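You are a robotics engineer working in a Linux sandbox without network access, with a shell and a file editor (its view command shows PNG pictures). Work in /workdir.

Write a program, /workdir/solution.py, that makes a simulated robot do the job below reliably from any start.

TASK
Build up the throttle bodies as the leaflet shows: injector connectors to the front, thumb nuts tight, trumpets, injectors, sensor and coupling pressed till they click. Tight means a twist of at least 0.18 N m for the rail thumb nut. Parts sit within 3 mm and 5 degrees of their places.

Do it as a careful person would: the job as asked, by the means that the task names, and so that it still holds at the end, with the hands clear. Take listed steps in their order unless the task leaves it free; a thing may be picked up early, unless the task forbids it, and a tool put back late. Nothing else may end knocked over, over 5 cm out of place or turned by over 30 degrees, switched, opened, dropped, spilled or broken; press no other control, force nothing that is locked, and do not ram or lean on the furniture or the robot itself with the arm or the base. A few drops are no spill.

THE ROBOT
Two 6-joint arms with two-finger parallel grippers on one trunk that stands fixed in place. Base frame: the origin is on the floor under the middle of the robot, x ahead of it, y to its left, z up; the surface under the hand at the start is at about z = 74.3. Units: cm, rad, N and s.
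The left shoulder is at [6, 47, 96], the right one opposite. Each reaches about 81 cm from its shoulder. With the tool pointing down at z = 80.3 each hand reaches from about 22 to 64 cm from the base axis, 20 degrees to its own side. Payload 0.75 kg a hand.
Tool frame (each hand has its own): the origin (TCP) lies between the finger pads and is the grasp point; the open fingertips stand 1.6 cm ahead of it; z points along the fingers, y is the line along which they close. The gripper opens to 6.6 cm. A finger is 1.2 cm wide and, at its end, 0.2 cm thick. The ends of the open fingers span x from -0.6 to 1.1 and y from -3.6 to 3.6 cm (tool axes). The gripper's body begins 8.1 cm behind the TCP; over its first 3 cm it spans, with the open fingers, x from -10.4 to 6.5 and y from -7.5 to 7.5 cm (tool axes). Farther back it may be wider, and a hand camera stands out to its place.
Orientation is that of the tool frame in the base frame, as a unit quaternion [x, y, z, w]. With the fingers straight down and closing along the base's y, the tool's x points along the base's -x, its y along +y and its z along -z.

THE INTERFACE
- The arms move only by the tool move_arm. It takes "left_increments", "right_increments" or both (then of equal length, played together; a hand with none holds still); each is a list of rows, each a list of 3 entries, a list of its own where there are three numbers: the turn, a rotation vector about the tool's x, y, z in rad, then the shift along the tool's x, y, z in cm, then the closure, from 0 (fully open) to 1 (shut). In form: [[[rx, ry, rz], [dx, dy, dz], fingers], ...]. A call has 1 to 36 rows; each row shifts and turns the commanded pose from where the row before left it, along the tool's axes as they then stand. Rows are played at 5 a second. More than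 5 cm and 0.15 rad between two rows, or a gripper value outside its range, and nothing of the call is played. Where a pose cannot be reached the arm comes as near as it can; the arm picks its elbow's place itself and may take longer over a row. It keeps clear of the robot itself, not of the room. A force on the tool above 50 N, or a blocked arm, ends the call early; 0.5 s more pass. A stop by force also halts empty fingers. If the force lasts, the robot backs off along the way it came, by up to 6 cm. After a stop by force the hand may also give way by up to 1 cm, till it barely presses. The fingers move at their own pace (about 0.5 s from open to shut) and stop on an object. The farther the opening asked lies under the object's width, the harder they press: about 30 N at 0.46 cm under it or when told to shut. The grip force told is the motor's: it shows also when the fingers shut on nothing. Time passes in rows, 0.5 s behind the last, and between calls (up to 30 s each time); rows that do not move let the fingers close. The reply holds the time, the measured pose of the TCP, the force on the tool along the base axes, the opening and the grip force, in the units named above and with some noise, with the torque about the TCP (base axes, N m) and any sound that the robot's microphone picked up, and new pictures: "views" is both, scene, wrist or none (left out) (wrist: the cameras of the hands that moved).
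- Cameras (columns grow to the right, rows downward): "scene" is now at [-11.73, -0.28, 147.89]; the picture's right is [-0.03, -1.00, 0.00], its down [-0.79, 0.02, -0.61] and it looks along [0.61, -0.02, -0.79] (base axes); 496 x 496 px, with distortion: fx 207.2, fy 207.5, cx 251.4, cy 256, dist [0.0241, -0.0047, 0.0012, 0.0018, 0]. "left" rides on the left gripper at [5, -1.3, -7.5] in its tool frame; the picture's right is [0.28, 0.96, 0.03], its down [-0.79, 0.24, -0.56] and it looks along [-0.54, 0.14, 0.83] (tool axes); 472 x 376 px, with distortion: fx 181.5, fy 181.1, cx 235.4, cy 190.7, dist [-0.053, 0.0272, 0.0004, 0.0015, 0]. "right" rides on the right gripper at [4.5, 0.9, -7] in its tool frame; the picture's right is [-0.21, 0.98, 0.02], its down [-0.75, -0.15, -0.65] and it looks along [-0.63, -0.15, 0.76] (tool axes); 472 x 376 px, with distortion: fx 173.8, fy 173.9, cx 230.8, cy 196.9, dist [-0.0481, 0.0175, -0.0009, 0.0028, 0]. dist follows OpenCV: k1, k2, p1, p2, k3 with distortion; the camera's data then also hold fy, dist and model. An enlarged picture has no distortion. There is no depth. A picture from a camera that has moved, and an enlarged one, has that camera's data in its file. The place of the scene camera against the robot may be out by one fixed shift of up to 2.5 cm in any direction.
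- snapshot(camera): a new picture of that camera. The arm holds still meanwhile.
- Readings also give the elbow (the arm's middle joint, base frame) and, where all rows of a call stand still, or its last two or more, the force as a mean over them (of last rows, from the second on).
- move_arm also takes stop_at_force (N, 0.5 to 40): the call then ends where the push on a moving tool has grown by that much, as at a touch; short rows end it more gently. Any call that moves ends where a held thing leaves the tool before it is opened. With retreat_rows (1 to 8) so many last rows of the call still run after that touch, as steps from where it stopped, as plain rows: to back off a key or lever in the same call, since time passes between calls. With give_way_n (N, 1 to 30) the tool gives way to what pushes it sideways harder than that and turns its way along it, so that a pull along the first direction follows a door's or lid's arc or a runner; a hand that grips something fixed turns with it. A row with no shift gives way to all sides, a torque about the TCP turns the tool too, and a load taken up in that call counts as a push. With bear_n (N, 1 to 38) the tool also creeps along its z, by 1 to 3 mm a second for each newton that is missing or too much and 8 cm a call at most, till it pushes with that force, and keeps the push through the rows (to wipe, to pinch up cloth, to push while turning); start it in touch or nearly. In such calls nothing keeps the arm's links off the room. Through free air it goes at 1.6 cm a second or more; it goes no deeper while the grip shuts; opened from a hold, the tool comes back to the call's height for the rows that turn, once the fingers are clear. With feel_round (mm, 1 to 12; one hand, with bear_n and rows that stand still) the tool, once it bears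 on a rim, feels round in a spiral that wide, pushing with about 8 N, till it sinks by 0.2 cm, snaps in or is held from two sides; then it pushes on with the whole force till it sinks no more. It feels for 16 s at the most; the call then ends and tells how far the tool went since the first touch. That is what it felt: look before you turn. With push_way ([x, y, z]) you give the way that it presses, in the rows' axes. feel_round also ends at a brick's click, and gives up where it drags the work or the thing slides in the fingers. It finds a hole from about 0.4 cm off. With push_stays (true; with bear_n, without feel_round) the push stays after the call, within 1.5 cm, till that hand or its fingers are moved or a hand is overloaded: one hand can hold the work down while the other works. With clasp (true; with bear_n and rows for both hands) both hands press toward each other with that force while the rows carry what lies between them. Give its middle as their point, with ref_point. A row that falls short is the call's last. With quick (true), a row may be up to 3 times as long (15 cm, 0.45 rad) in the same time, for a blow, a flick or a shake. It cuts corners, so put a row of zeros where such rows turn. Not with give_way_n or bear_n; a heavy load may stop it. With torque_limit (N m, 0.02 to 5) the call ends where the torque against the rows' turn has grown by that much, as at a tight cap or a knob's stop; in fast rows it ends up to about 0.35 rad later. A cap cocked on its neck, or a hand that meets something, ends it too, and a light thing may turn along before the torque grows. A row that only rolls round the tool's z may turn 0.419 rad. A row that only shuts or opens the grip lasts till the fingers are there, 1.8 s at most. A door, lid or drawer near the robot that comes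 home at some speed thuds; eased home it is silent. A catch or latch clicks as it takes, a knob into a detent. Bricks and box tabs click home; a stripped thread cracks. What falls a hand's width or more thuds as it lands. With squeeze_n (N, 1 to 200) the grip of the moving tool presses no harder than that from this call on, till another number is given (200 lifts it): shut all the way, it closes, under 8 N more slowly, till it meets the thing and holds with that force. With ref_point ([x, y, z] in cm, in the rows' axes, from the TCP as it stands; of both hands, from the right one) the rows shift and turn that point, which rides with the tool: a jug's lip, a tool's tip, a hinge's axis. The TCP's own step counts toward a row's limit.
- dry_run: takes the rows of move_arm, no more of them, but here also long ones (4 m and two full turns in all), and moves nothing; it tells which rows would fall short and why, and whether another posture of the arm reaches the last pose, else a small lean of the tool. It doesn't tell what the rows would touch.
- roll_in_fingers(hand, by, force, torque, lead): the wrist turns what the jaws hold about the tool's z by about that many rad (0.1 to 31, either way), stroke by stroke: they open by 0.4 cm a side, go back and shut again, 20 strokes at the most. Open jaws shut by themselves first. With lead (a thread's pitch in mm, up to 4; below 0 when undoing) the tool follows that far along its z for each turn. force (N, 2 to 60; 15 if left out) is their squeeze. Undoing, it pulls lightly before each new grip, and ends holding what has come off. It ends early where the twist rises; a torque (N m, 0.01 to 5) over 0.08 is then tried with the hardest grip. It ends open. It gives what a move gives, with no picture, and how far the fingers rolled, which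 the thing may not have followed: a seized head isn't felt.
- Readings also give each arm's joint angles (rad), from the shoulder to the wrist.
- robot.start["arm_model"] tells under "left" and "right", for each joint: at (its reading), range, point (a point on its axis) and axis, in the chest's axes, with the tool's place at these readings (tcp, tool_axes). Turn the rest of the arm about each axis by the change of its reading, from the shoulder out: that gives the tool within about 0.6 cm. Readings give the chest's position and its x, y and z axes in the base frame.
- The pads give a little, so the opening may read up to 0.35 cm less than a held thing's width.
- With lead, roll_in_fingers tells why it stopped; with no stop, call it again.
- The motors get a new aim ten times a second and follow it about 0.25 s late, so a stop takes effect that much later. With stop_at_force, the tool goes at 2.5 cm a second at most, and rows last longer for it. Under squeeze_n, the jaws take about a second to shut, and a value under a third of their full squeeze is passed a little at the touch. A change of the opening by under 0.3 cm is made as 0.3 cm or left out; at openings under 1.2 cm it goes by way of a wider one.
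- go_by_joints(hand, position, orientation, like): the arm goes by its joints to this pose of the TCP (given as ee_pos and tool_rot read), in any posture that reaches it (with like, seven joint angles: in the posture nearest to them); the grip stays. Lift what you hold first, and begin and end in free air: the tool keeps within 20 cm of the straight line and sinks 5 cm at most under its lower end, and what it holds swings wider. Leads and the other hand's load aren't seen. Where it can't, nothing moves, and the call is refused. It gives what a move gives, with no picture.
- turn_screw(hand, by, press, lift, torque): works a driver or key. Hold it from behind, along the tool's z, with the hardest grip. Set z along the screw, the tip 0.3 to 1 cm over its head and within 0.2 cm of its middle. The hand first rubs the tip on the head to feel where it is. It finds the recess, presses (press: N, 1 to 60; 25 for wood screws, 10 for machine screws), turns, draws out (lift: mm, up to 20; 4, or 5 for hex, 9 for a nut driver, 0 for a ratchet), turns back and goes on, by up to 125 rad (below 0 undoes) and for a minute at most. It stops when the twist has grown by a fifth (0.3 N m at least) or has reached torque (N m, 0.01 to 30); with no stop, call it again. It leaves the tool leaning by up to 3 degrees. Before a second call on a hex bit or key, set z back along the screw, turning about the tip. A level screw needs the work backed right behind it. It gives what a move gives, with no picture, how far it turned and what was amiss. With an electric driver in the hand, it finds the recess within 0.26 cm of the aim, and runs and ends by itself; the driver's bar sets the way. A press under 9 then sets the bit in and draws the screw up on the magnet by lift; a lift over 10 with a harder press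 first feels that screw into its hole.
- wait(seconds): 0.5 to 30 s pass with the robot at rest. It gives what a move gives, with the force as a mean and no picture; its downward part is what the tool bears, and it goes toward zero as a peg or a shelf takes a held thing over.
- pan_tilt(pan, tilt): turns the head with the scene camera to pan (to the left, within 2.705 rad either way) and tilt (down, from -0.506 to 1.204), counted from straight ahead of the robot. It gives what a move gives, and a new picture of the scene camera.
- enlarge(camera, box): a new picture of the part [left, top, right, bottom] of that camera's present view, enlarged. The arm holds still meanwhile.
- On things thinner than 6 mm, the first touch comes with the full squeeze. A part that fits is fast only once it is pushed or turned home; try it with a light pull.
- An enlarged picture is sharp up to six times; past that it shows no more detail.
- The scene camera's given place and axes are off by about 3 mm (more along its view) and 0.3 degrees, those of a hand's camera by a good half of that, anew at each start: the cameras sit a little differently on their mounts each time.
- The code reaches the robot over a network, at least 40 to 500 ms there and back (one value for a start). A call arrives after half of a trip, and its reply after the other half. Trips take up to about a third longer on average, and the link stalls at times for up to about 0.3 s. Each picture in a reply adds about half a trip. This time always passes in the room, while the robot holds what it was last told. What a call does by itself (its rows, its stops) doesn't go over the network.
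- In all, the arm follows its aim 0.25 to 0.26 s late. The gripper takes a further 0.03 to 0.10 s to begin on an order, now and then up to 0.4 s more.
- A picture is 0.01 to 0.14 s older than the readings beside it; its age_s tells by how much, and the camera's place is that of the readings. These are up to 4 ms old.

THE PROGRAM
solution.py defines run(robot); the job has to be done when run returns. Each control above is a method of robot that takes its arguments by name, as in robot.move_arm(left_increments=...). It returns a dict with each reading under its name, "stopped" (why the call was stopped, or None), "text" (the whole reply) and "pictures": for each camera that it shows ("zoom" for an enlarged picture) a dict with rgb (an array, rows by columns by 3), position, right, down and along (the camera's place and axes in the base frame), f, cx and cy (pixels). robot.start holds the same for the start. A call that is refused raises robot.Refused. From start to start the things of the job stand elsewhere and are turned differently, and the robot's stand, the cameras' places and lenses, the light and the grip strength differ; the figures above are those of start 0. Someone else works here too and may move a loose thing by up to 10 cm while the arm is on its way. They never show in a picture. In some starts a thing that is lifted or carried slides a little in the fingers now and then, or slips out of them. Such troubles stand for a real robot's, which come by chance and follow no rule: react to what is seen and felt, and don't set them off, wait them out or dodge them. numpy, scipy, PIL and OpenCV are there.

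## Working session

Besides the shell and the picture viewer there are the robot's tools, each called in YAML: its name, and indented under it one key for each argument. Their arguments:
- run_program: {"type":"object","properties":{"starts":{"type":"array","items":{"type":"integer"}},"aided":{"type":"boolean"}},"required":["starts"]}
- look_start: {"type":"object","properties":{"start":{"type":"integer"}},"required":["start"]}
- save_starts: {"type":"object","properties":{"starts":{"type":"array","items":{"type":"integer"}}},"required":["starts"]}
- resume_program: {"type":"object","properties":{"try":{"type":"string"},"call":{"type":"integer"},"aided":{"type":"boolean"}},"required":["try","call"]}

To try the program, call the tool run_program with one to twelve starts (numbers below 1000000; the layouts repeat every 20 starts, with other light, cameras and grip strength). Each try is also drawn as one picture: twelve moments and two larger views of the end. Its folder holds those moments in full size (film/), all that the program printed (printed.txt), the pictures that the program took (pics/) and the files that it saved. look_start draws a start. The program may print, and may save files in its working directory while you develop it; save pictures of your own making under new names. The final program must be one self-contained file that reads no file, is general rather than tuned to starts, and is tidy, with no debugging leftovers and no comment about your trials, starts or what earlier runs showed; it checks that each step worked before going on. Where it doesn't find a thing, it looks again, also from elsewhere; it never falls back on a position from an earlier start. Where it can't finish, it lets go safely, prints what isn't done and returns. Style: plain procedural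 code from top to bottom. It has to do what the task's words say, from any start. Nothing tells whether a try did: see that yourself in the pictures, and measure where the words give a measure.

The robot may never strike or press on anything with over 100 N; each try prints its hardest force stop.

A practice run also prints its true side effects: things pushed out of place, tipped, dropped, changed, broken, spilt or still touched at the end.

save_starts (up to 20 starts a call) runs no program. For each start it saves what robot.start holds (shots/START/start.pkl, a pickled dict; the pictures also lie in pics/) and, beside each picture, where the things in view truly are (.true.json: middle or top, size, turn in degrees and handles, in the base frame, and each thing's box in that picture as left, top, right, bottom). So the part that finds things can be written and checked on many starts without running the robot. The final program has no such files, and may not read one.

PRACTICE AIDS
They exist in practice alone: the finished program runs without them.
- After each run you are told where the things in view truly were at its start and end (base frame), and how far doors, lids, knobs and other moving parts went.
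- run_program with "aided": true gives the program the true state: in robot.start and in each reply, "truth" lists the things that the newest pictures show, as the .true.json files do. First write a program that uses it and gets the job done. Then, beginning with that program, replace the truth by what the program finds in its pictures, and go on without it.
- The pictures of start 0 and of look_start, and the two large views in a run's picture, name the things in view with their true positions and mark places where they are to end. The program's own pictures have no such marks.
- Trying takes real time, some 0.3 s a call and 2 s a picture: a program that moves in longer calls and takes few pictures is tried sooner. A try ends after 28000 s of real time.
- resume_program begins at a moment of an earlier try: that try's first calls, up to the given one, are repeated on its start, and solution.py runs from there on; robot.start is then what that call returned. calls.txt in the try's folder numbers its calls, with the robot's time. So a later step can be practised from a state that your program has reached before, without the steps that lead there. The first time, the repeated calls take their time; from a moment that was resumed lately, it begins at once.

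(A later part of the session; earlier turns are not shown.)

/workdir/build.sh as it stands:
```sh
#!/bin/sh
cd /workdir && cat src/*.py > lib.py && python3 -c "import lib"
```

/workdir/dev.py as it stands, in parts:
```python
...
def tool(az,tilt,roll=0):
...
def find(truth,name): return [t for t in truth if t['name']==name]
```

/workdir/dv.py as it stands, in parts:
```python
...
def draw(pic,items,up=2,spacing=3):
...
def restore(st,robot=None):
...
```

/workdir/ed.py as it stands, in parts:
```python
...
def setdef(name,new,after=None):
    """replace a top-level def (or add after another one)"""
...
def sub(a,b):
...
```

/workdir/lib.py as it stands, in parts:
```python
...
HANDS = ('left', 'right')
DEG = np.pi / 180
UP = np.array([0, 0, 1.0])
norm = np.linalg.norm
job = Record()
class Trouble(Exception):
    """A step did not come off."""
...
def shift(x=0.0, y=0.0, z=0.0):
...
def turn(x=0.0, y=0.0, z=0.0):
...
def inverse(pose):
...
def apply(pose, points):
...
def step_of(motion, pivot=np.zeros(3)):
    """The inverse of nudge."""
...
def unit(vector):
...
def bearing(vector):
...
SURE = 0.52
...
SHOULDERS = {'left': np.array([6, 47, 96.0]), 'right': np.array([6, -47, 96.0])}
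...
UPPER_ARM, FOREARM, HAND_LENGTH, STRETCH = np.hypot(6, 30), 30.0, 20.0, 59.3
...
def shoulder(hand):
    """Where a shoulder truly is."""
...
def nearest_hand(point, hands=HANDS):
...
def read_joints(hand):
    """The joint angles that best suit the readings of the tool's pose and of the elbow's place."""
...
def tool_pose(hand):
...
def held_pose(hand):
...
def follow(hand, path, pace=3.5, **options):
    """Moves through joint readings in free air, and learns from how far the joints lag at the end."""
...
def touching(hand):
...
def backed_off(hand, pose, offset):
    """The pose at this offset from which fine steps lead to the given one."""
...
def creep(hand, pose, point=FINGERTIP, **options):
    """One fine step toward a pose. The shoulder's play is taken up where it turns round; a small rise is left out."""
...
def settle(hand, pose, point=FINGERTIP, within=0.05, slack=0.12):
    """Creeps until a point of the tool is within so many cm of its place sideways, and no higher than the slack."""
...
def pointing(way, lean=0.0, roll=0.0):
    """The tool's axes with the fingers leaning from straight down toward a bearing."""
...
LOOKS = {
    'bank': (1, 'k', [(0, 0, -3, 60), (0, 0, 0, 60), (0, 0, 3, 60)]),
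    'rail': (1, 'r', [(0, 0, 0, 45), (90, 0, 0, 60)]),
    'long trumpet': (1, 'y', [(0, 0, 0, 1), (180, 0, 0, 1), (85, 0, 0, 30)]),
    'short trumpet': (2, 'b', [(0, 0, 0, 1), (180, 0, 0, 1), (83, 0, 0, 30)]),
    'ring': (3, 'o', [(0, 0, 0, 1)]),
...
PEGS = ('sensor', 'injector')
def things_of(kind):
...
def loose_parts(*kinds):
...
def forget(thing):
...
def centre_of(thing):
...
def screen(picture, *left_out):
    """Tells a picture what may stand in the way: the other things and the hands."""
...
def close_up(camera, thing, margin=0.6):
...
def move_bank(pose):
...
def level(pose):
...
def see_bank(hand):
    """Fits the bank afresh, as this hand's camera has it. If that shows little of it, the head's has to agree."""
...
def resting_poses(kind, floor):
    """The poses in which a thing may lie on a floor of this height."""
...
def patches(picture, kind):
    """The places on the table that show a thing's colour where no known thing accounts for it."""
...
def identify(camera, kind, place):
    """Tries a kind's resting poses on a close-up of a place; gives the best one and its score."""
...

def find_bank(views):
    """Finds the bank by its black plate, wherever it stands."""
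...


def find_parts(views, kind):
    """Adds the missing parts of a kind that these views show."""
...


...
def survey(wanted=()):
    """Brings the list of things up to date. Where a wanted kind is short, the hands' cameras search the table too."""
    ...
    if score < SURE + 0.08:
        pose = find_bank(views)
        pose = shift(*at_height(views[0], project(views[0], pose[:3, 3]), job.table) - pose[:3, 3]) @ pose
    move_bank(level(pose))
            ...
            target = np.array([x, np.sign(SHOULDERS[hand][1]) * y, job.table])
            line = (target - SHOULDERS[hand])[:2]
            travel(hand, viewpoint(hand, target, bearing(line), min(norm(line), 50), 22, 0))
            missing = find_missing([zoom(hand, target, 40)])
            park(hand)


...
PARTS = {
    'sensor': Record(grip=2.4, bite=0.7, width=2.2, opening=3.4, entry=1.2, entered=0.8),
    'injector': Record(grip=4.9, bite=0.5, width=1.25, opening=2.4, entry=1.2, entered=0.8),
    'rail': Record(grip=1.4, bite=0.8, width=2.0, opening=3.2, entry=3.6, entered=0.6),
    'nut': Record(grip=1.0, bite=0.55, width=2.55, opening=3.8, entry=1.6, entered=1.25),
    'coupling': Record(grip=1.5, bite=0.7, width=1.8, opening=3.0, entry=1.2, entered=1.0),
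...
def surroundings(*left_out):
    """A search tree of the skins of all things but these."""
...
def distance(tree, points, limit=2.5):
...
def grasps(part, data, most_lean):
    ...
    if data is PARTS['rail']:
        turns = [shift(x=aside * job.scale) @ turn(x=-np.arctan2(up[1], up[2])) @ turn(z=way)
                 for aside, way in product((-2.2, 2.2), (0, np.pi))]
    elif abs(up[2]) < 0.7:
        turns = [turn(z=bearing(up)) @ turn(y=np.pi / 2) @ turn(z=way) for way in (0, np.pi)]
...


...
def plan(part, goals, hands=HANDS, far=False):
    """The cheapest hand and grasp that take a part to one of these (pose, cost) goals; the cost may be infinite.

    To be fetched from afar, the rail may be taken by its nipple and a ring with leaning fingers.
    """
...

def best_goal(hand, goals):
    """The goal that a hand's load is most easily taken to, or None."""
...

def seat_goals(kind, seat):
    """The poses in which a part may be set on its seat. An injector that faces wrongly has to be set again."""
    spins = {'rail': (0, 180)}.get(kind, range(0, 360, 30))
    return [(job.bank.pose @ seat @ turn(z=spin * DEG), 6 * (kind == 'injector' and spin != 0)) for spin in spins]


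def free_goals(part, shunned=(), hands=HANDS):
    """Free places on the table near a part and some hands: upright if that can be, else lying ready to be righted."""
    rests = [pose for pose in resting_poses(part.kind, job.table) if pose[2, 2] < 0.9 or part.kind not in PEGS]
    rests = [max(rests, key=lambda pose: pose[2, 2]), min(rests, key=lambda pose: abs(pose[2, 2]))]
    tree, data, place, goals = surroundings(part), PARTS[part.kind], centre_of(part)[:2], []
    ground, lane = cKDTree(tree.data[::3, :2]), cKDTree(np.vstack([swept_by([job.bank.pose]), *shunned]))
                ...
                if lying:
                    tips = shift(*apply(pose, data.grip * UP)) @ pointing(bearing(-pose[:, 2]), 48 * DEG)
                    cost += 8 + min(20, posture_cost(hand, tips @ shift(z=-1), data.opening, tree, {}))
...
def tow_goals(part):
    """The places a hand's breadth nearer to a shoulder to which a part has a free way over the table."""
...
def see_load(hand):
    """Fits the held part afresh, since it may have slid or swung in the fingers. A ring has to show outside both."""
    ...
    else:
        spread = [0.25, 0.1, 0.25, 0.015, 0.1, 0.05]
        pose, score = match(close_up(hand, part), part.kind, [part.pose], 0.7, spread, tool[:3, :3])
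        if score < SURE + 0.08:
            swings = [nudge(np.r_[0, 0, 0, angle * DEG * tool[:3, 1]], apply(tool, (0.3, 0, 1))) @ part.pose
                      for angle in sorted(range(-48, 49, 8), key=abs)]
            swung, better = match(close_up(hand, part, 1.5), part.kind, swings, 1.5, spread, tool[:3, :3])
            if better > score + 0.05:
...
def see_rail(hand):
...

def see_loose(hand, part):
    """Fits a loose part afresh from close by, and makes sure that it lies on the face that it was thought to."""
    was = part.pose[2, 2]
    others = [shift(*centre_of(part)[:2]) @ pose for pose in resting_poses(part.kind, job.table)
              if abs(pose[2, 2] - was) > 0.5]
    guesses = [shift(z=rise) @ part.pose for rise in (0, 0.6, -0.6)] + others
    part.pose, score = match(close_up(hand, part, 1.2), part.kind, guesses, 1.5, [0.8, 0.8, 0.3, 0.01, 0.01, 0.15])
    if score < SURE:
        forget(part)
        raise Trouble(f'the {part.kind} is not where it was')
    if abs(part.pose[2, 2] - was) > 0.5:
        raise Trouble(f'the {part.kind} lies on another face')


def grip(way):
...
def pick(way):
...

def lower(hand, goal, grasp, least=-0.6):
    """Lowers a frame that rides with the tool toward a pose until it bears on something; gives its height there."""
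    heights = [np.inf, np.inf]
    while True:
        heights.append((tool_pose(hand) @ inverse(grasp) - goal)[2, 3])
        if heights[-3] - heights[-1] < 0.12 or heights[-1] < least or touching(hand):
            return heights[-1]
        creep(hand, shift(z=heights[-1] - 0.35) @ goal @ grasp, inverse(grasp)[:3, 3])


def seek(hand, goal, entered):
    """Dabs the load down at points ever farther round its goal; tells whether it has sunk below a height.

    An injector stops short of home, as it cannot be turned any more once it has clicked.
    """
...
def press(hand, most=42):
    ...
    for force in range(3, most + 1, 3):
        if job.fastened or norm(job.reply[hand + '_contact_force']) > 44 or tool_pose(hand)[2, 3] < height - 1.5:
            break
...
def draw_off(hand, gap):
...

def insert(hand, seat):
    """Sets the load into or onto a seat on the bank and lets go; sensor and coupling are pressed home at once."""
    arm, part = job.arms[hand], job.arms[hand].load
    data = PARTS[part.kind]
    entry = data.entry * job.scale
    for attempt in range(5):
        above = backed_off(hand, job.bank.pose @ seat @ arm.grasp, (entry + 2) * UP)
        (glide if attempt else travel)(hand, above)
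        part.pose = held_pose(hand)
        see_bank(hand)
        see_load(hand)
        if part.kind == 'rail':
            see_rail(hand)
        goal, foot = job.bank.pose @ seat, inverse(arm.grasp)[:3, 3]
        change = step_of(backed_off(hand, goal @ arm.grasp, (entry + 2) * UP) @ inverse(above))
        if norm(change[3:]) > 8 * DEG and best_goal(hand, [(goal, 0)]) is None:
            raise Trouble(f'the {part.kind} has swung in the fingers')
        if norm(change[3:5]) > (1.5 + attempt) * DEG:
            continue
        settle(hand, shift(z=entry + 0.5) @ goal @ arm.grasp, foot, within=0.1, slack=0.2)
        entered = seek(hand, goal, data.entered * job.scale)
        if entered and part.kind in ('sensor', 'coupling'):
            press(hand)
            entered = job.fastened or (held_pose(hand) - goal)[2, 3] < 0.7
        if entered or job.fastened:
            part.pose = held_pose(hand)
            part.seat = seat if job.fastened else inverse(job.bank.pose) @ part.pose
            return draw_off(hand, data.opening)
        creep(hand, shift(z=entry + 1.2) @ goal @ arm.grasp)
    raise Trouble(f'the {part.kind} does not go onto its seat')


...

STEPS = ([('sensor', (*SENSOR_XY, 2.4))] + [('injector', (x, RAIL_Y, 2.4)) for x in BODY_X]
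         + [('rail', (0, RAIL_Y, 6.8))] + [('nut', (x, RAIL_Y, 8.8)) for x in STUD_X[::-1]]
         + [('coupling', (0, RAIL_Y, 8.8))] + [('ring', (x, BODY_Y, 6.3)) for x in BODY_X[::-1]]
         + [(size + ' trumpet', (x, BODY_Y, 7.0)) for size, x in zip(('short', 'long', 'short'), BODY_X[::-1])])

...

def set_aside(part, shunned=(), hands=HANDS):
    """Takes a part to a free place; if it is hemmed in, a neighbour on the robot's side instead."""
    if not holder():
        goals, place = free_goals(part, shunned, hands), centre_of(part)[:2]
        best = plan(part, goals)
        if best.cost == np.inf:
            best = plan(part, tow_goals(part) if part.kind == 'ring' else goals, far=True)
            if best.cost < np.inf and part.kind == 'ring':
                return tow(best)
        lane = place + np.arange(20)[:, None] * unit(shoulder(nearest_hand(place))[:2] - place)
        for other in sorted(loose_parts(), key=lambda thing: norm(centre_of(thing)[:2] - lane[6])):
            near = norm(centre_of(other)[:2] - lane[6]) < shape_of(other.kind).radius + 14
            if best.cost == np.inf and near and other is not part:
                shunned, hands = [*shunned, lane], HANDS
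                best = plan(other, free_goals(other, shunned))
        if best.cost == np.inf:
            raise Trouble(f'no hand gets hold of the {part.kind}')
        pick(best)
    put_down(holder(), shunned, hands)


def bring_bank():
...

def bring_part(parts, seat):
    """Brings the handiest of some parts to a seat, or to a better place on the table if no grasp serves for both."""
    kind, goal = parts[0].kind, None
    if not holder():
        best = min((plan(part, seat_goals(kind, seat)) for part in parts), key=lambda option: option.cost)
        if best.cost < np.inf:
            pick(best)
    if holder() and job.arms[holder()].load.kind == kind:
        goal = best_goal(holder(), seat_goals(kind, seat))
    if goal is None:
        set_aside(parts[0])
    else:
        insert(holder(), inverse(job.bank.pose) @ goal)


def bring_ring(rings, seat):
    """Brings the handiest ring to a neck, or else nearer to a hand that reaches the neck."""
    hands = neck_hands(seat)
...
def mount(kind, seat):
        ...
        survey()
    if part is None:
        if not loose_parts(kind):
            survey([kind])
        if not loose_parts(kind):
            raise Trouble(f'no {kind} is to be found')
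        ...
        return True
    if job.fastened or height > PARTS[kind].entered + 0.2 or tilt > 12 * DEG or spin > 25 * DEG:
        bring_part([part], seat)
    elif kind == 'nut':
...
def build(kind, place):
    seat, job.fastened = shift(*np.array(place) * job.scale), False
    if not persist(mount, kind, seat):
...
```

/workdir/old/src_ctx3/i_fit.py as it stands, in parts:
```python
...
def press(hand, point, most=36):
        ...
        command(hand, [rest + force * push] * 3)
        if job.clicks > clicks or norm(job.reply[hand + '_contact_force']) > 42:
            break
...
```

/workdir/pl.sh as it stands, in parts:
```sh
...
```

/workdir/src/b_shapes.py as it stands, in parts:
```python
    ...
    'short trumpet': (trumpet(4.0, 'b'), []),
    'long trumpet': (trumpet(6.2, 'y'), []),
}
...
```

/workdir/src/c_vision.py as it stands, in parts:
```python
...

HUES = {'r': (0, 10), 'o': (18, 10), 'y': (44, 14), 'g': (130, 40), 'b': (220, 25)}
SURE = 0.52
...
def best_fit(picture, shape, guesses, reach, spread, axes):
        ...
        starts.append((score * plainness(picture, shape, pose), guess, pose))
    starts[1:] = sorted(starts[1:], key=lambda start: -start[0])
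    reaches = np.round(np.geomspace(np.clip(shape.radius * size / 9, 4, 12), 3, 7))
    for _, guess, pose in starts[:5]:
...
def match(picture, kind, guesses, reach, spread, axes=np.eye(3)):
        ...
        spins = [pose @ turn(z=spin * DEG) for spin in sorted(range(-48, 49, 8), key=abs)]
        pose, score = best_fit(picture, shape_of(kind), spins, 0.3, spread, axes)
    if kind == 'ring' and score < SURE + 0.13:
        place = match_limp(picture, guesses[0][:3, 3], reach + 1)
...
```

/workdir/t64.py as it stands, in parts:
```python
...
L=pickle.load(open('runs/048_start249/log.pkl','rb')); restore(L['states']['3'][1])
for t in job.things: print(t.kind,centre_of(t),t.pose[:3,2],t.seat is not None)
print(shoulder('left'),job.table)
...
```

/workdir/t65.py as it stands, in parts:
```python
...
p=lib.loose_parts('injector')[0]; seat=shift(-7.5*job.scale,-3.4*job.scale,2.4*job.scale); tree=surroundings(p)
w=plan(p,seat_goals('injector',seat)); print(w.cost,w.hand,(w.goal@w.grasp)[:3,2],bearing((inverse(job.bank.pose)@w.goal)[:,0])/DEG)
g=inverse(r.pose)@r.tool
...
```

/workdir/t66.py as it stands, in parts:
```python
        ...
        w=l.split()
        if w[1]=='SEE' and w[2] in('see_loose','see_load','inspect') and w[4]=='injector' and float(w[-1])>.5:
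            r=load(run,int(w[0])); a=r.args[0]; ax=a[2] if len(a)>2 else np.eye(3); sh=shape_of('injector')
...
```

View /workdir/tmp/a.png

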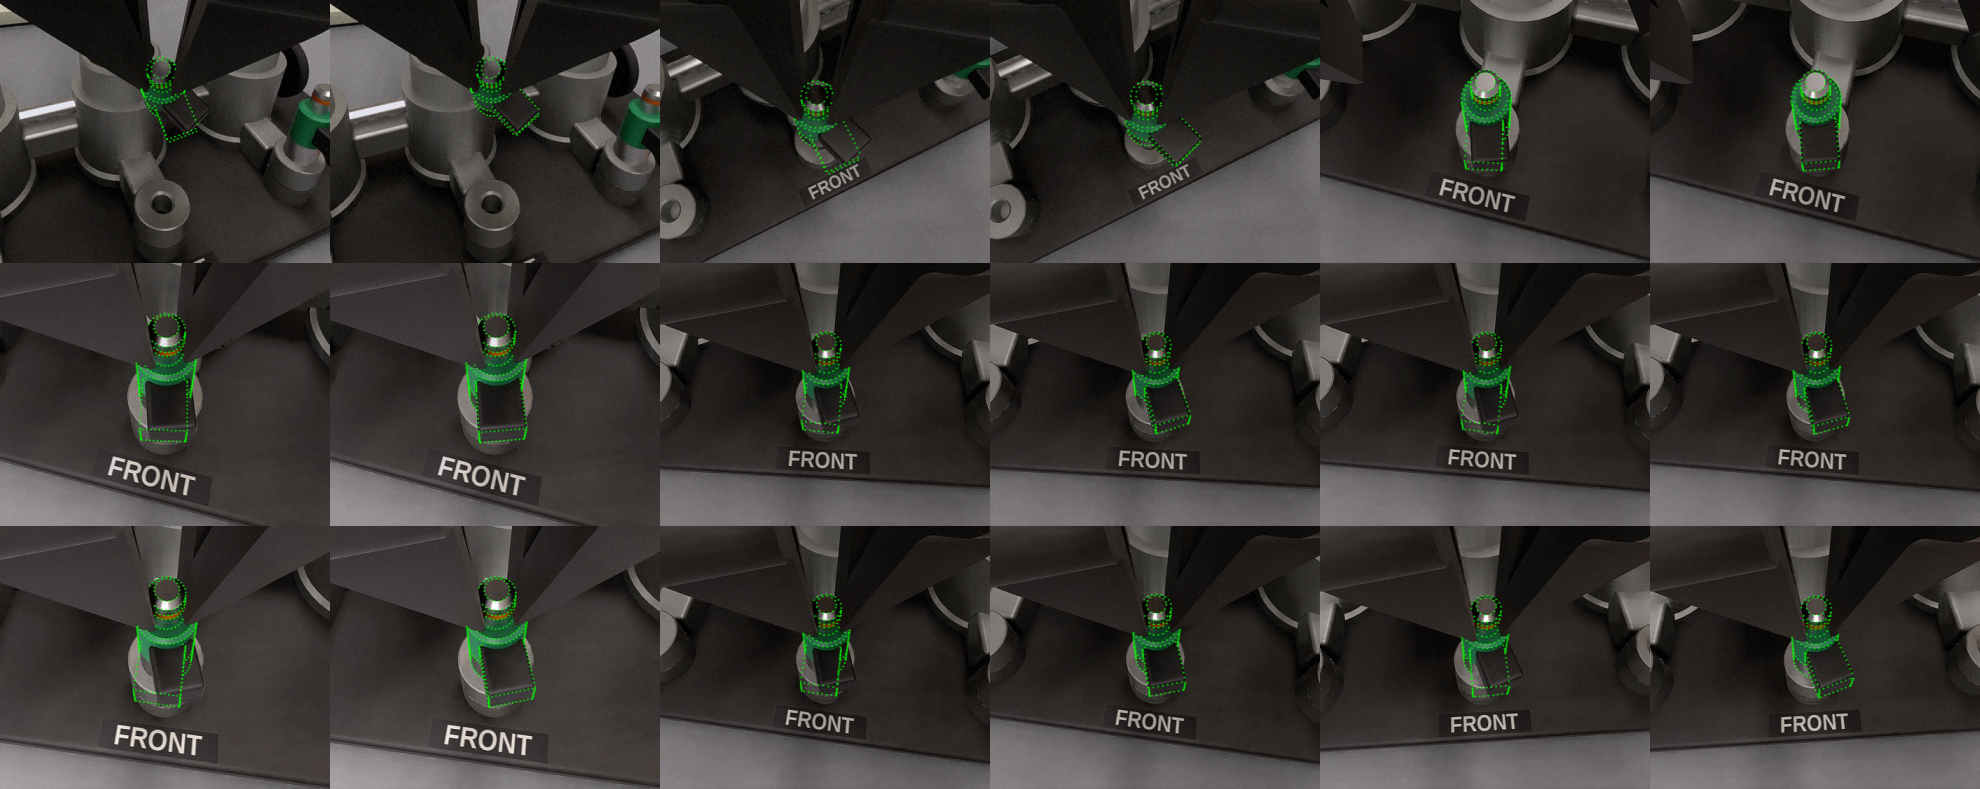

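```bash
cd /workdir && cat > e60.py <<'E'
from ed import *
sub("HUES = {'r': (0, 10), 'o': (18, 10), 'y': (44, 14),","HUES = {'r': (2, 12), 'o': (19, 11), 'a': (31, 17), 'y': (44, 14),")
sub("trumpet(6.2, 'y')","trumpet(6.2, 'a')")
sub("'long trumpet': (1, 'y',","'long trumpet': (1, 'a',")
sub("""        pose, score = best_fit(picture, shape_of(kind), spins, 0.3, spread, axes)
""","""        spun, better = best_fit(picture, shape_of(kind), spins, 0.3, spread, axes)
        if better > score + 0.065 or abs(bearing((inverse(pose) @ spun)[:, 0])) < 12 * DEG:
            pose, score = spun, better
""")
setdef('find_bank','''
def find_bank(views, *finds):
    """Finds the bank by its black plate, wherever it stands, unless one of the given finds is better."""
    for view in views:
        view.screens = []
    finds += tuple(identify('scene', 'bank', place) for view in views for place in patches(view, 'bank'))
    pose, score = max(finds, key=lambda find: find[1], default=(None, 0))
    if score < SURE - 0.1:
        raise Trouble('the bank is not to be seen')
    return pose
''')
sub("        pose = find_bank(views)\n","        pose = find_bank(views, (pose, score))\n")
setdef('find_parts','''
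def is_known(part, eye):
    """Whether a find is just a known thing again, or one of its kind further along the line of sight."""
    place = centre_of(part)
    return any(norm(np.cross(centre_of(thing) - eye, unit(place - eye)) if thing.kind == part.kind
                    else centre_of(thing) - place) < 1.5 for thing in job.things)


def find_parts(views, kind):
    """Adds the missing parts of a kind that these views show."""
    finds, tried = [], []
    while len(things_of(kind)) < LOOKS[kind][0]:
        for view in views:
            for place in patches(screen(view), kind):
                if all(norm(place - other) > 1 for other in tried):
                    tried.append(place)
                    pose, score = identify(view.camera, kind, place)
                    doubt = 0.08 * (place[0] > 72) + 0.04 * (pose[2, 2] < 0.9)
                    finds.append((score - doubt, Record(kind=kind, pose=pose, seat=None)))
        finds = [(score, part) for score, part in finds if score > SURE and not is_known(part, views[0].pose[:3, 3])]
        if not finds:
            return
        job.things.append(max(finds, key=lambda find: find[0])[1])
''')
sub("""            line = (target - SHOULDERS[hand])[:2]
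""","""            line, job.arms[hand].closure = (target - SHOULDERS[hand])[:2], job.arms[hand].closure * bool(job.arms[hand].load)
""") if 0 else None
sub("""            line = (target - SHOULDERS[hand])[:2]
""","""            line = (target - SHOULDERS[hand])[:2]
            if job.arms[hand].load is None:
                job.arms[hand].closure = 0.0
""")
sub("entry=3.6, entered=0.6)","entry=3.6, entered=2.4)")
sub("""        turns = [shift(x=aside * job.scale) @ turn(x=-np.arctan2(up[1], up[2])) @ turn(z=way)
                 for aside, way in product((-2.2, 2.2), (0, np.pi))]
""","""        turns = [shift(x=x * job.scale) @ turn(z=way) for x, way in product((-2.2, 2.2), (0, np.pi)) if up[2] > 0.7]
""")
sub("    To be fetched from afar, the rail may be taken by its nipple and a ring with leaning fingers.","    To be righted or fetched from afar, the rail may be taken by its nipple and a ring with leaning fingers.")
setdef('seat_goals','''
def seat_goals(kind, seat):
    """The poses in which a part may be set on its seat. An injector that faces wrongly has to be set again.

    A peg, which cannot be stood on the table to be gripped anew, goes in a little aslant if need be.
    """
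    spins = {'rail': (0, 180)}.get(kind, range(0, 360, 30))
    slants = [(0, 0)] + list(7 * DEG * circle(1, 1)) * (kind in PEGS)
    return [(job.bank.pose @ seat @ turn(*slant) @ turn(z=spin * DEG),
             6 * (kind == 'injector' and spin != 0) + 12 * any(slant)) for slant, spin in product(slants, spins)]
''')
sub("pointing(bearing(-pose[:, 2]), 48 * DEG)","pointing(bearing(-pose[:, 2]), 40 * DEG)")
sub("""        spread = [0.25, 0.1, 0.25, 0.015, 0.1, 0.05]
        pose, score = match(close_up(hand, part), part.kind, [part.pose], 0.7, spread, tool[:3, :3])
""","""        spread, wider = [0.25, 0.1, 0.25, 0.015, 0.1, 0.05], [0.7, 0.1, 0.5, 0.015, 0.1, 0.05]
        pose, score = match(close_up(hand, part), part.kind, [part.pose], 0.7, spread, tool[:3, :3])
""")
sub("part.kind, swings, 1.5, spread, tool[:3, :3])","part.kind, swings, 1.5, wider, tool[:3, :3])")
setdef('see_loose','''
def see_loose(hand, part):
    """Fits a loose part afresh from close by, and makes sure that it lies where and how it was thought to."""
    was, place = part.pose, centre_of(part)
    guesses = [shift(z=rise) @ was for rise in (0, 0.6, -0.6)]
    guesses += [was @ shift(x=x) for x in (-10, -7.5, -5, -2.5, 2.5, 5, 7.5, 10) if part.kind == 'rail']
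    guesses += [shift(*place[:2]) @ turn(z=bearing(was[:, 0])) @ pose
                for pose in resting_poses(part.kind, job.table) if abs(pose[2, 2] - was[2, 2]) > 0.5]
    part.pose, score = match(close_up(hand, part, 1.2), part.kind, guesses, 1.5, [0.8, 0.8, 0.3, 0.01, 0.01, 0.15])
    if score < SURE:
        forget(part)
    if score < SURE or abs(part.pose[2, 2] - was[2, 2]) > 0.5 or norm(centre_of(part) - place) > 2.5:
        raise Trouble(f'the {part.kind} does not lie as it did')
''')
setdef('lower','''
def lower(hand, goal, grasp, least=-0.6):
    """Lowers a frame that rides with the tool toward a pose until it bears on something; gives its height there.

    After the first stretch it is no longer steered, but left to what guides it.
    """
    heights = [np.inf, np.inf]
    while True:
        heights.append((tool_pose(hand) @ inverse(grasp) - goal)[2, 3])
        if heights[-3] - heights[-1] < 0.12 or heights[-1] < least or touching(hand):
            return heights[-1]
        pose = tool_pose(hand) if heights[2] - heights[-1] > 1.5 else shift(z=heights[-1]) @ goal @ grasp
        creep(hand, shift(z=-0.35) @ pose, inverse(grasp)[:3, 3])
''')
setdef('seek','''
def seek(hand, goal):
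    """Dabs the load down at points ever farther round its goal; tells whether it is felt and seen to have entered.

    An injector stops short of home, as it cannot be turned any more once it has clicked.
    """
    arm, part = job.arms[hand], job.arms[hand].load
    data, foot, twirl = PARTS[part.kind], inverse(arm.grasp)[:3, 3], (part.kind == 'rail') / STUD_X[0]
    for dab in range(8):
        x, y, arc = 0.095 * np.sqrt(dab) * np.array([np.cos(2.4 * dab), np.sin(2.4 * dab), np.sin(4 * dab)])
        spot = shift(x, y) @ goal @ turn(z=twirl * arc)
        settle(hand, shift(z=data.entry * job.scale + 0.6) @ spot @ arm.grasp, foot, within=0.1, slack=0.2)
        above = read_joints(hand)
        sunk = lower(hand, spot, arm.grasp, 0.6 if part.kind == 'injector' else -0.6) < data.entered * job.scale
        if sunk and not job.fastened:
            see_load(hand)
        if job.fastened or sunk and norm((part.pose - goal)[:2, 3]) < 0.65:
            return True
        follow(hand, [above])
        if sunk:
            break
    return False
''')
sub("norm(job.reply[hand + '_contact_force']) > 44","norm(job.reply[hand + '_contact_force']) > 42")
setdef('insert','''
def insert(hand, seat):
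    """Sets the load into or onto a seat on the bank and lets go; sensor and coupling are pressed home at once."""
    arm, part = job.arms[hand], job.arms[hand].load
    data = PARTS[part.kind]
    rise = (data.entry * job.scale + 2) * UP
    for attempt in range(6):
        above = backed_off(hand, job.bank.pose @ seat @ arm.grasp, rise)
        (glide if attempt else travel)(hand, above)
        part.pose = held_pose(hand)
        see_bank(hand)
        see_load(hand)
        if part.kind == 'rail':
            see_rail(hand)
        goal = job.bank.pose @ seat
        change = step_of(backed_off(hand, goal @ arm.grasp, rise) @ inverse(above), above[:3, 3])
        if norm(change[3:]) > 8 * DEG and best_goal(hand, [(goal, 0)]) is None:
            raise Trouble(f'the {part.kind} has swung in the fingers')
        if norm(change[3:5]) + (part.kind == 'rail') * norm(change[:2]) / HAND_LENGTH > (1.5 + attempt / 2) * DEG:
            continue
        if not seek(hand, goal):
            continue
        if part.kind in ('sensor', 'coupling'):
            press(hand)
        if job.fastened or part.kind not in ('sensor', 'coupling') or (held_pose(hand) - goal)[2, 3] < 0.7:
            part.pose = held_pose(hand)
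            part.seat = seat if job.fastened else inverse(job.bank.pose) @ part.pose
            return draw_off(hand, data.opening)
        creep(hand, shift(*rise - 0.8 * UP) @ goal @ arm.grasp)
    raise Trouble(f'the {part.kind} does not go onto its seat')
''')
setdef('set_aside','''
def set_aside(part, shunned=(), hands=HANDS):
    """Takes a part to a free place; if it is hemmed in, the nearest neighbour that may be in the hand's way instead."""
    if not holder():
        goals, place = free_goals(part, shunned, hands), centre_of(part)[:2]
        best = plan(part, goals)
        if best.cost == np.inf:
            best = plan(part, tow_goals(part) if part.kind == 'ring' else goals, far=True)
            if best.cost < np.inf and part.kind == 'ring':
                return tow(best)
        lane = place + np.arange(15)[:, None] * unit(shoulder(nearest_hand(place))[:2] - place)
        zone = cKDTree(np.vstack([lane + 6 * way for way in circle(6, 4)]))
        for other in sorted(loose_parts(), key=lambda thing: norm(footprint(thing) - place, axis=1).min()):
            if best.cost == np.inf and other is not part and distance(zone, footprint(other), 4) < 4:
                shunned, hands = [*shunned, zone.data], HANDS
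                best = plan(other, free_goals(other, shunned))
        if best.cost == np.inf:
            raise Trouble(f'no hand gets hold of the {part.kind}')
        pick(best)
    put_down(holder(), shunned, hands)
''')
setdef('footprint','''
def footprint(thing):
    return apply(thing.pose, shape_of(thing.kind).cloud[::10])[:, :2]
''',after='centre_of')
sub("""    if part is None:
        if not loose_parts(kind):
            survey([kind])
""","""    if len(bank_path(0)) > 12 and loose_parts('rail'):
        bring_bank()
        return False
    if part is None:
        if not loose_parts(kind):
            survey([kind])
""")
sub("""    if job.fastened or height > PARTS[kind].entered + 0.2 or tilt > 12 * DEG or spin > 25 * DEG:
""","""    highest = 0.8 if kind == 'rail' else PARTS[kind].entered + 0.2
    if job.fastened or height > highest or tilt > 12 * DEG or spin > 25 * DEG:
""")
sub("""STEPS = ([('sensor', (*SENSOR_XY, 2.4))] + [('injector', (x, RAIL_Y, 2.4)) for x in BODY_X]
         + [('rail', (0, RAIL_Y, 6.8))] + [('nut', (x, RAIL_Y, 8.8)) for x in STUD_X[::-1]]
         + [('coupling', (0, RAIL_Y, 8.8))] + [('ring', (x, BODY_Y, 6.3)) for x in BODY_X[::-1]]
""","""# The leaflet's steps: each part and the place of its foot on the bank.
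STEPS = ([('sensor', (-13.08, 3.0, 2.4))] + [('injector', (x, RAIL_Y, 2.4)) for x in BODY_X]
         + [('rail', (0, -3.33, 6.8)), ('nut', (-11.57, -3.34, 8.8)), ('nut', (11.5, -3.32, 8.8))]
         + [('coupling', (0, -3.33, 8.8))] + [('ring', (x, BODY_Y, 6.3)) for x in BODY_X[::-1]]
""")
E
python3 e60.py && ./build.sh; grep -n -i "yellow\|orange" src/b_shapes.py; cat > t67.py <<'E'
from t60 import *
ims=[]
for run,n in (('048_start251',436),('048_start251',448),('048_start251',474),('048_start259',544)):
    r=load(run,n); job.table=list(pickle.load(open(f'runs/{run}/log.pkl','rb'))['states'].values())[0][1]['table']; job.things=[]
    part=Record(kind='rail',pose=r.guesses[0],seat=None); lib.close_up=lambda *a:r.pic
    try: lib.see_loose('left',part)
    except Trouble as e: print(n,e)
    ims.append(draw(r.pic,[(shape_of('rail'),part.pose)],1,7)[::-1,::-1])
r=load('048_start246',606); a=r.args[0]; p,q=lib.match(r.pic,'nut',r.guesses,1.5,[0.7, 0.1, 0.5, 0.015, 0.1, 0.05],a[2]); print(q,step_of(inverse(r.guesses[0])@p)); ims.append(draw(r.pic,[(shape_of('nut'),p)],1,7)[::-1,::-1])
mont([cv2.resize(i,None,fx=.75,fy=.75,interpolation=cv2.INTER_AREA) for i in ims],'tmp/a.png',5)
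E
rm -f tmp/a.png; python3 t67.py
```

```text
4:# n brown, r red, o orange, y yellow, g green, b blue.
436 the rail does not lie as it did
448 the rail does not lie as it did
474 the rail does not lie as it did
544 the rail does not lie as it did
0.4417878917637704 [ 0.07 -0.01  0.23  0.04  0.07 -0.  ]
```

View /workdir/tmp/a.png

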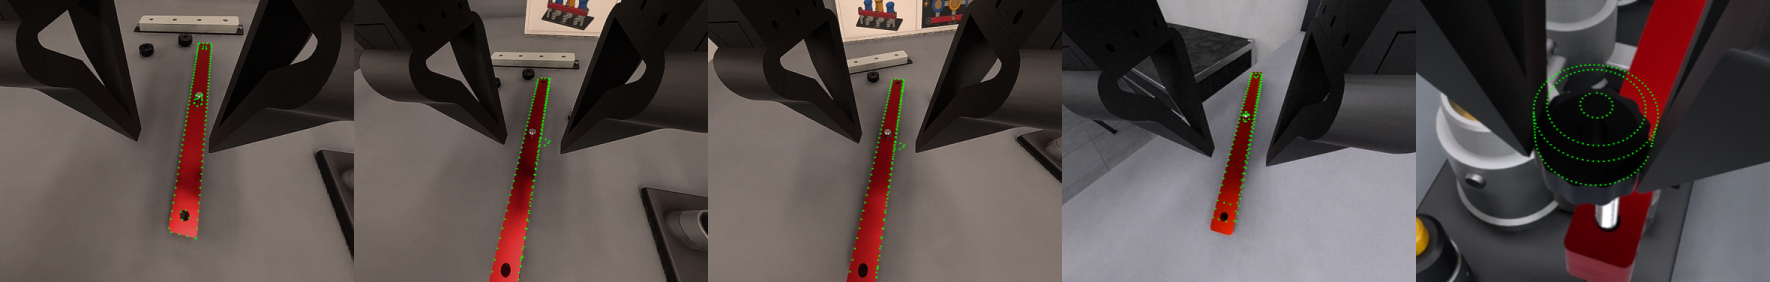

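```bash
cd /workdir && cat > e61.py <<'E'
from ed import *
sub("spread, wider = [0.25, 0.1, 0.25, 0.015, 0.1, 0.05], [0.7, 0.1, 0.5, 0.015, 0.1, 0.05]","spread = [0.25, 0.1, 0.25, 0.015, 0.1, 0.05]")
sub("part.kind, swings, 1.5, wider, tool[:3, :3])","part.kind, swings, 1.5, spread, tool[:3, :3])")
sub("o orange, y yellow","o orange, a amber, y yellow")
sub("""    starts[1:] = sorted(starts[1:], key=lambda start: -start[0])
""","""    starts[1:] = sorted(starts[1:], key=lambda start: -start[0] * (1.1 if start[1][2, 2] > 0.9 else 1))
""")
E
python3 e61.py && ./build.sh; cat > t68.py <<'E'
from t60 import *
import glob,os
for d in sorted(glob.glob('runs/04[2-8]*')+glob.glob('runs/039*')):
    run=os.path.basename(d)
    if not os.path.exists(d+'/log.pkl'): continue
    st=list(pickle.load(open(f'runs/{run}/log.pkl','rb'))['states'].values())
    if not st: continue
    c=0
    for l in open(d+'/trace.txt'):
        w=l.split()
        if w[1]=='SEE' and w[2]=='see_loose' and w[4]=='rail' and c<4:
            c+=1; r=load(run,int(w[0])); job.table=st[0][1]['table']; job.things=[]
            part=Record(kind='rail',pose=r.guesses[0],seat=None); lib.close_up=lambda *a:r.pic
            try: lib.see_loose('left',part); print('.',end='')
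            except Trouble as e: print(run,w[0],w[-1],apply(inverse(r.guesses[0]),centre_of(part)),part.pose[2,2].round(1))
E
python3 t68.py
```

```text
...........042_start224 383 0.87 [-10.43  -0.12   1.43] 1.0
.042_start231 116 0.89 [-5.21 -0.    1.33] 1.0
042_start231 387 0.89 [-10.25  -0.23   1.31] 1.0
....042_start237 318 0.26 [7.89 1.62 1.55] 1.0
.043_start211 87 0.92 [-10.09  -0.36   1.3 ] 1.0
043_start231 98 0.9 [-10.03  -0.12   1.37] 1.0
048_start241 442 0.85 [-10.27   0.41   1.39] 1.0
.....048_start251 436 0.8 [ 4.64 -1.61  1.44] 1.0
048_start251 448 0.93 [ 4.89 -0.15  1.35] -0.0
048_start251 474 0.93 [ 4.33 -0.16  1.55] -0.0
......048_start259 544 0.62 [-9.7  -0.84  1.49] 1.0
```

```bash
cd /workdir && cat > e62.py <<'E'
from ed import *
setdef('see_loose','''
def slide_rail(picture, pose):
    """The rail's long edges do not tell where it is lengthwise; gives the pose slid to where it covers most red."""
    line = np.array([(x, 0.5, 2.1) for x in np.arange(-25, 25, 0.25)]) * job.scale
    line = line[in_view(picture, shape_of('rail'), pose, line)]
    red = colour_maps(picture)['r'][tuple(project(picture, apply(pose, line)).round().astype(int).T[::-1])] - 0.3
    gains = {x: red[abs(line[:, 0] - x) < 12.8 * job.scale].sum() - 0.1 * abs(x) for x in np.arange(-12, 12, 0.25)}
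    slide = max(gains, key=gains.get)
    return pose @ shift(x=slide * (abs(slide) > 1.5))


def see_loose(hand, part):
    """Fits a loose part afresh from close by, and makes sure that it lies where and how it was thought to."""
    picture, was, place = close_up(hand, part, 1.2), part.pose[2, 2], centre_of(part)
    spread = [0.8, 0.8, 0.3, 0.01, 0.01, 0.15]
    if part.kind == 'rail':
        part.pose = slide_rail(picture, match(picture, 'rail', [part.pose], 1.5, spread)[0])
    guesses = [shift(z=rise) @ part.pose for rise in (0, 0.6, -0.6)]
    guesses += [shift(*centre_of(part)[:2]) @ turn(z=bearing(part.pose[:, 0])) @ pose
                for pose in resting_poses(part.kind, job.table) if abs(pose[2, 2] - was) > 0.5]
    part.pose, score = match(picture, part.kind, guesses, 1.5, spread)
    if score < SURE:
        forget(part)
    if score < SURE or abs(part.pose[2, 2] - was) > 0.5 or norm(centre_of(part) - place) > 2.5:
        raise Trouble(f'the {part.kind} does not lie as it did')
''')
E
python3 e62.py && ./build.sh; sed -i "s/print('.',end='')/print(apply(inverse(r.pose),centre_of(part))[0].round(1),end=' ')/" t68.py; python3 t68.py
```

```text
0.2 0.0 0.1 0.0 -0.3 0.0 0.1 0.0 0.3 0.1 -0.0 0.2 -0.1 0.0 0.1 -0.4 -0.1 0.2 0.1 042_start237 318 0.26 [11.76  3.06  1.18] -0.0
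-0.1 0.1 -0.2 -0.1 -0.1 -0.2 0.1 -0.1 0.0 048_start251 436 0.8 [ 4.63 -1.61  1.56] 1.0
048_start251 448 0.93 [5.01 0.4  0.79] 1.0
048_start251 474 0.93 [4.95 0.36 0.99] 1.0
-1.0 0.0 -0.2 -0.1 -0.1 -0.1 048_start259 544 0.62 [-9.64 -0.95  1.02] 1.0
```

```bash
cd /workdir && cat t35.py | head -50
```

```text
from sv import *
import sys
o,T,q=load(102); out=[]
def ln(P): return f'{np.degrees(np.arccos(min(1,-P[2,2]))):.0f}'
def tow(w): out.append(f' TOW.{w.hand[0]}{ln(w.part.pose@w.grasp)}/{norm(w.goal[:2,3]-w.part.pose[:2,3]):.0f}'); w.part.pose=w.goal
def pick(w):
    part,h,g=w.part,w.hand,w.grasp; out.append(' NIP'*(w.data is NIPPLE)); a=job.arms[h]; a.load=part; a.grasp=g; job.reply[h+'_finger_gap']=w.data.width; out.append(f" {part.kind[:2]}.{h[0]}{ln(part.pose@g)}")
def put_down(h,sh=(),hands=HANDS):
    a=job.arms[h]; g=best_goal(h,free_goals(a.load,sh,hands)); out.append(f"/{norm(g[:2,3]-a.load.pose[:2,3]):.0f}"+'L'*int(g[2,2]<.9)); a.load.pose=g; a.load=None
def insert(h,seat):
    a=job.arms[h]; a.load.seat=seat; out.append('SPIN'*bool(a.load.kind=='injector' and seat[0,0]<.99)); a.load=None; move_bank(job.bank.pose); out.append('')
def slide(d):
    leg=first_leg(bank_path(d)); out.append(f' [d{d} '+','.join(ln(post_grips(h,leg)[0]) for h in HANDS)+']'); move_bank(leg[-1])
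lib.tow=tow; lib.pick=pick; lib.put_down=put_down; lib.insert=lib.place_ring=insert; lib.slide_bank=slide; lib.survey=lambda *a:None
for s in map(int,sys.argv[1:]):
    by=t2.things(s); b=by['throttle body bank'][0]; job.scale=b['size'][0]/30; job.bank=Record(kind='bank',pose=true_pose_of(b,job.scale),seat=np.eye(4))
    job.bank.pose=shift(*(job.errors['left']+job.errors['right'])[10:13]/2)@job.bank.pose; job.table=job.bank.pose[2,3]
    from_truth(dict(bank=b,truth=[t for L in by.values() for t in L])); t0=time.time(); out.clear()
    try:
        for _ in range(14):
            if bring_bank(): break
        for kind,place in STEPS:
            seat=shift(*np.array(place)*job.scale); ps=[p for p in things_of(kind) if p.seat is None]
            for _ in range(6*bool(ps)):
                (bring_ring if kind=='ring' else bring_part)(ps,seat)
                if not out[-1]: break
    except Trouble as e: out.append(' !'+str(e))
    print(s,re.sub(r' [a-z]{2}\.[lr](0|8|16)(?= |$)','',''.join(out)),round(time.time()-t0),flush=True)
```

```bash
cd /workdir && cat > t69.py <<'E'
import sys
args=sys.argv[1:]; sys.argv=sys.argv[:1]
from t35 import *
L=pickle.load(open('runs/048_start243/log.pkl','rb')); rng=np.random.default_rng(1)
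for a in args:
  k,face=map(int,a.split(':'))
  for trial in range(6):
    restore(L['states'][str(k-1)][1]); move_bank(level(job.bank.pose)); kind,place=STEPS[k]; seat=shift(*np.array(place)*job.scale)
    ps=lib.loose_parts(kind)[:1]; R=[p for p in resting_poses(kind,job.table) if abs(p[2,2]-face)<.5]
    for _ in range(99):
        xy=rng.uniform((24,-40 if k>7 else -5),(62,5 if k>7 else 40)); ps[0].pose=shift(*xy)@R[rng.integers(len(R))]
        if distance(surroundings(ps[0]),apply(ps[0].pose,shape_of(kind).cloud))>.5 and not (abs(apply(inverse(job.bank.pose),centre_of(ps[0]))[:2])<(15,6)).all(): break
    out.clear(); t0=time.time(); w=bearing(ps[0].pose[:,2])/DEG
    try:
        for _ in range(7):
            bring_part(ps,seat)
            if not out[-1]: out.append(' OK'); break
    except Trouble as e: out.append(' !'+str(e))
    print(kind,xy.round(),round(w),''.join(out),round(time.time()-t0),flush=True)
E
(python3 t69.py 3:0 0:0 4:0 6:0 > tmp/o1 2>&1 & python3 t69.py 6:-1 12:0 13:0 13:-1 > tmp/o2 2>&1; wait); cat tmp/o1 tmp/o2 | cut -c1-170
```

```text
injector [43. 38.] -66  in.l32/5L in.l40/0L in.l40/0L in.l40/0L in.l40/0L in.l40/0L in.l40/0L 15
injector [60.  9.] 6  in.l40/33L in.l40/1L in.l40/0L in.l40/0L in.l40/0L in.l40/0L in.l40/0L 17
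injector [45. -4.] -162  in.r0/7L in.r48 OK 4
injector [53. 19.] 138  in.l0/5L in.l40/0L in.l40/0L in.l40/0L in.l40/0L in.l40/0L in.l40/0L 17
injector [54.  9.] 138  in.l8/10L in.l40/0L in.l40/0L in.l40/0L in.l40/0L in.l40/0L in.l40/0L 17
injector [41.  1.] 174  in.l8/3L in.l40/1L in.l40/0L in.l40/0L in.l40/0L in.l40/0L in.l40/0L 17
sensor [53.  8.] 78  se.l40 OK 0
sensor [52. 19.] -126  se.l40 OK 0
sensor [30. 39.] 6  se.l0/14L se.l40 OK 4
sensor [44.  0.] 54  se.l40 OK 0
sensor [54. 23.] 126  se.l8/3L se.l40 OK 4
sensor [59. -3.] 162  sh.r0/9 !no hand gets hold of the sensor 5
rail [48. 33.] -18  NIP ra.l0/3L NIP ra.l48/2 ra.l0 OK 4
rail [30. 32.] 180  NIP ra.l0/12L NIP ra.l48/2 ra.l0 OK 4
rail [54.  4.] -24  NIP ra.l32/34L NIP ra.l48/2 ra.l0 OK 4
rail [27. 33.] 150  NIP ra.l16/14L NIP ra.l48/2 ra.l0 OK 4
rail [57. 16.] -144  NIP ra.l48/12 ra.l0 OK 2
rail [49.  6.] 150  NIP ra.l8/9L NIP ra.l48/2 ra.l0 OK 4
nut [32. 32.] 180  nu.l0/7L nu.l48 OK 3
nut [26. 32.] 72  nu.l32/13L nu.l48 OK 4
nut [38.  9.] -36  nu.l16/4L nu.l48 OK 3
nut [50.  3.] 108  nu.l48 OK 0
nut [40. -0.] 36  nu.l16/7L nu.l48 OK 3
nut [38. 28.] 126  nu.l0/5L nu.l48 OK 3
nut [43. 38.] -90  nu.l48/1L nu.l48 OK 4
nut [29. 38.] -90  !no hand gets hold of the nut 3
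nut [36. 14.] -90  ri.l0/9 co.l0/17 !no hand gets hold of the nut 9
nut [55. 13.] -90  ri.l0/6 !no hand gets hold of the nut 5
nut [45. -4.] -90  nu.r48/35L nu.r40 OK 5
nut [53. 19.] -90  ri.l0/20 !no hand gets hold of the nut 6
long trumpet [ 41. -34.] 18  lo.r5/3L lo.r43 OK 4
long trumpet [ 39. -31.] 90  lo.r43 OK 0
long trumpet [42.  4.] 174  lo.l13/10L lo.l43 OK 4
long trumpet [ 52. -16.] -114  lo.r27 OK 0
long trumpet [ 35. -33.] 18  lo.r5/6L lo.r43 OK 4
long trumpet [ 44. -35.] -102  lo.r43 OK 0
short trumpet [48. -5.] 30  sh.r23/6L sh.r41 OK 4
short trumpet [ 59. -38.] 126  sh.r41 OK 0
short trumpet [ 44. -19.] 42  sh.r1/2L sh.r41 OK 4
short trumpet [48. -2.] -78  sh.r41 OK 0
short trumpet [ 47. -28.] 30  sh.r1/1L sh.r41 OK 4
short trumpet [ 43. -17.] -150  sh.r1/2L sh.r41 OK 4
short trumpet [ 53. -33.] -90  !no hand gets hold of the short trumpet 3
short trumpet [55. -9.] -90  !no hand gets hold of the short trumpet 3
short trumpet [ 54. -31.] -90  !no hand gets hold of the short trumpet 3
short trumpet [ 54. -31.] -90  !no hand gets hold of the short trumpet 3
short trumpet [57. -1.] -90  !no hand gets hold of the short trumpet 2
short trumpet [ 42. -28.] -90  !no hand gets hold of the short trumpet 3
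```

```bash
cd /workdir && cat > e63.py <<'E'
from ed import *
setdef('bring_part','''
def bring_part(parts, seat):
    """Brings the handiest of some parts to a seat. If no grasp serves for that, it is laid ready for each hand in turn."""
    kind, goal = parts[0].kind, None
    if not holder():
        best = min((plan(part, seat_goals(kind, seat)) for part in parts), key=lambda option: option.cost)
        if best.cost < np.inf:
            pick(best)
    if holder() and job.arms[holder()].load.kind == kind:
        goal = best_goal(holder(), seat_goals(kind, seat))
    if goal is None:
        hands = [hand for hand in HANDS if hand != job.served]
        set_aside(parts[0], hands=hands)
        job.served = nearest_hand(centre_of(parts[0]), hands)
    else:
        insert(holder(), inverse(job.bank.pose) @ goal)
''')
sub("seat, job.fastened = shift(*np.array(place) * job.scale), False","seat, job.fastened, job.served = shift(*np.array(place) * job.scale), False, None")
E
python3 e63.py && ./build.sh; sed -i 's/out.clear(); t0=time.time(); w=/job.served=None; out.clear(); t0=time.time(); w=/' t69.py; sed -i 's/seat=shift(\*np.array(place)\*job.scale); ps=\[p/job.served=None; seat=shift(*np.array(place)*job.scale); ps=[p/' t35.py; (python3 t69.py 3:0 > tmp/o1 2>&1 & python3 t69.py 1:0 2:0 > tmp/o2 2>&1; wait); cat tmp/o1 tmp/o2 | cut -c1-170; ./pl.sh | cut -c1-150
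```

```text
Traceback (most recent call last):
  File "/workdir/t69.py", line 16, in <module>
    bring_part(ps,seat)
    ~~~~~~~~~~^^^^^^^^^
  File "/workdir/lib.py", line 1813, in bring_part
    set_aside(parts[0], hands=hands)
    ~~~~~~~~~^^^^^^^^^^^^^^^^^^^^^^^
  File "/workdir/lib.py", line 1786, in set_aside
    put_down(holder(), shunned, hands)
    ~~~~~~~~^^^^^^^^^^^^^^^^^^^^^^^^^^
  File "/workdir/t35.py", line 9, in put_down
    a=job.arms[h]; g=best_goal(h,free_goals(a.load,sh,hands)); out.append(f"/{norm(g[:2,3]-a.load.pose[:2,3]):.0f}"+'L'*int(g[2,2]<.9)); a.load.pose=g; a.load=None
                                                                                   ~^^^^^^
TypeError: 'NoneType' object is not subscriptable
injector [43. 38.] -66  in.l0/4L in.l48SPIN OK 4
injector [60.  9.] 6  in.l40/33L in.l48SPIN OK 4
injector [45. -4.] -162  in.r0/7L in.r48SPIN OK 4
injector [53. 19.] 138  in.l0/5L in.l48 OK 4
injector [54.  9.] 138  in.l8/10L in.l48SPIN OK 4
injector [41.  1.] 174  in.l8/3L in.l48SPIN OK 4
injector [53.  8.] -102  in.l24/9L in.l48SPIN OK 4
injector [52. 19.] -150  in.l48SPIN OK 0
injector [30. 39.] 102  in.l0/14L in.l48SPIN OK 4
injector [44.  0.] -150  in.l0/4L in.l48SPIN OK 4
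injector [54. 23.] -6  in.l8/13L in.l48SPIN OK 4
injector [59. -3.] 66  sh.r0/9 !no hand gets hold of the injector 4
0  ri.l0/19 ri.r0/28 [d0 32,16] [d0 16,0] in.l24 in.l24 nu.l32 9
1  sh.r8/19 co.l0/6 ri.l0/30 [d0 8,40] [d0 8,40] in.l24 nu.l32 TOW.r40/7 10
2  ri.r0/16 [d0 16,16] in.l24 nu.l32 co.l8/2L co.l40 sh.r24 11
3  ri.l0/22 ri.r0/25 [d0 16,40] [d0 16,24] in.l24 nu.l32 10
4  co.l0/12 ri.r0/26 [d0 40,24] [d0 48,8] in.l24 NIP ra.l32/18 nu.l32 lo.r24 11
5  co.l0/16 [d0 32,0] [d0 16,32] in.l24 nu.l32 8
6  co.r0/34L ri.r0/44 [d0 56,0] [d0 40,8] se.l24 in.l24 in.l24 in.l32 nu.l32 co.r40 10
7  co.l8/16 ra.l0/8 nu.l0/15 ri.r0/25 [d0 56,0] [d0 16,16] in.l24 in.l24 nu.l32 10
8  nu.l0/8 ri.r0/29 [d0 24,24] [d0 24,16] in.l24 nu.l32 10
9  co.l0/9 ri.r0/17 [d0 32,32] [d0 40,8] se.l24 in.l24 nu.l32 TOW.r24/12 8
10  ri.r0/20 [d0 24,24] [d0 16,8] in.l24 nu.l32 TOW.r40/12 9
11  ra.l0/6 ri.r0/9 [d0 24,24] [d0 24,8] in.l24 nu.l32 lo.r8/16 TOW.r40/12 10
12  ri.l8/20 [d0 40,24] [d0 16,16] in.l24 nu.l32 TOW.r40/7 TOW.r24/12 sh.r24 8
13  co.l0/17 ri.r0/19 ri.r0/17 [d0 40,16] [d0 32,8] in.l24 in.l24SPIN ra.r32 nu.l32 10
14  co.l8/18 ri.r0/10 [d0 56,24] [d0 24,16] in.l24 in.l24 in.l32SPIN nu.l32 lo.r8/15 TOW.r32/7 10
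15  ri.r0/29 [d0 24,32] [d0 16,24] in.l24 ra.l24 nu.l32 9
16  sh.r8/13 ra.l8/16 [d0 24,56] [d0 16,24] in.l24 in.l24 nu.l32 TOW.r32/12 sh.r40 9
17  co.l0/11 [d0 32,24] [d0 16,16] in.l24 nu.l32 lo.r8/19 TOW.r32/12 TOW.r40/12 sh.r24 10
18  nu.l0/8 ri.r0/26 [d0 40,16] [d0 32,16] in.l24 nu.l32 co.l40 TOW.r32/12 10
19  ri.l0/27 ri.r16/15 [d0 8,32] [d0 16,24] in.l24 nu.l32 co.l40 10
```

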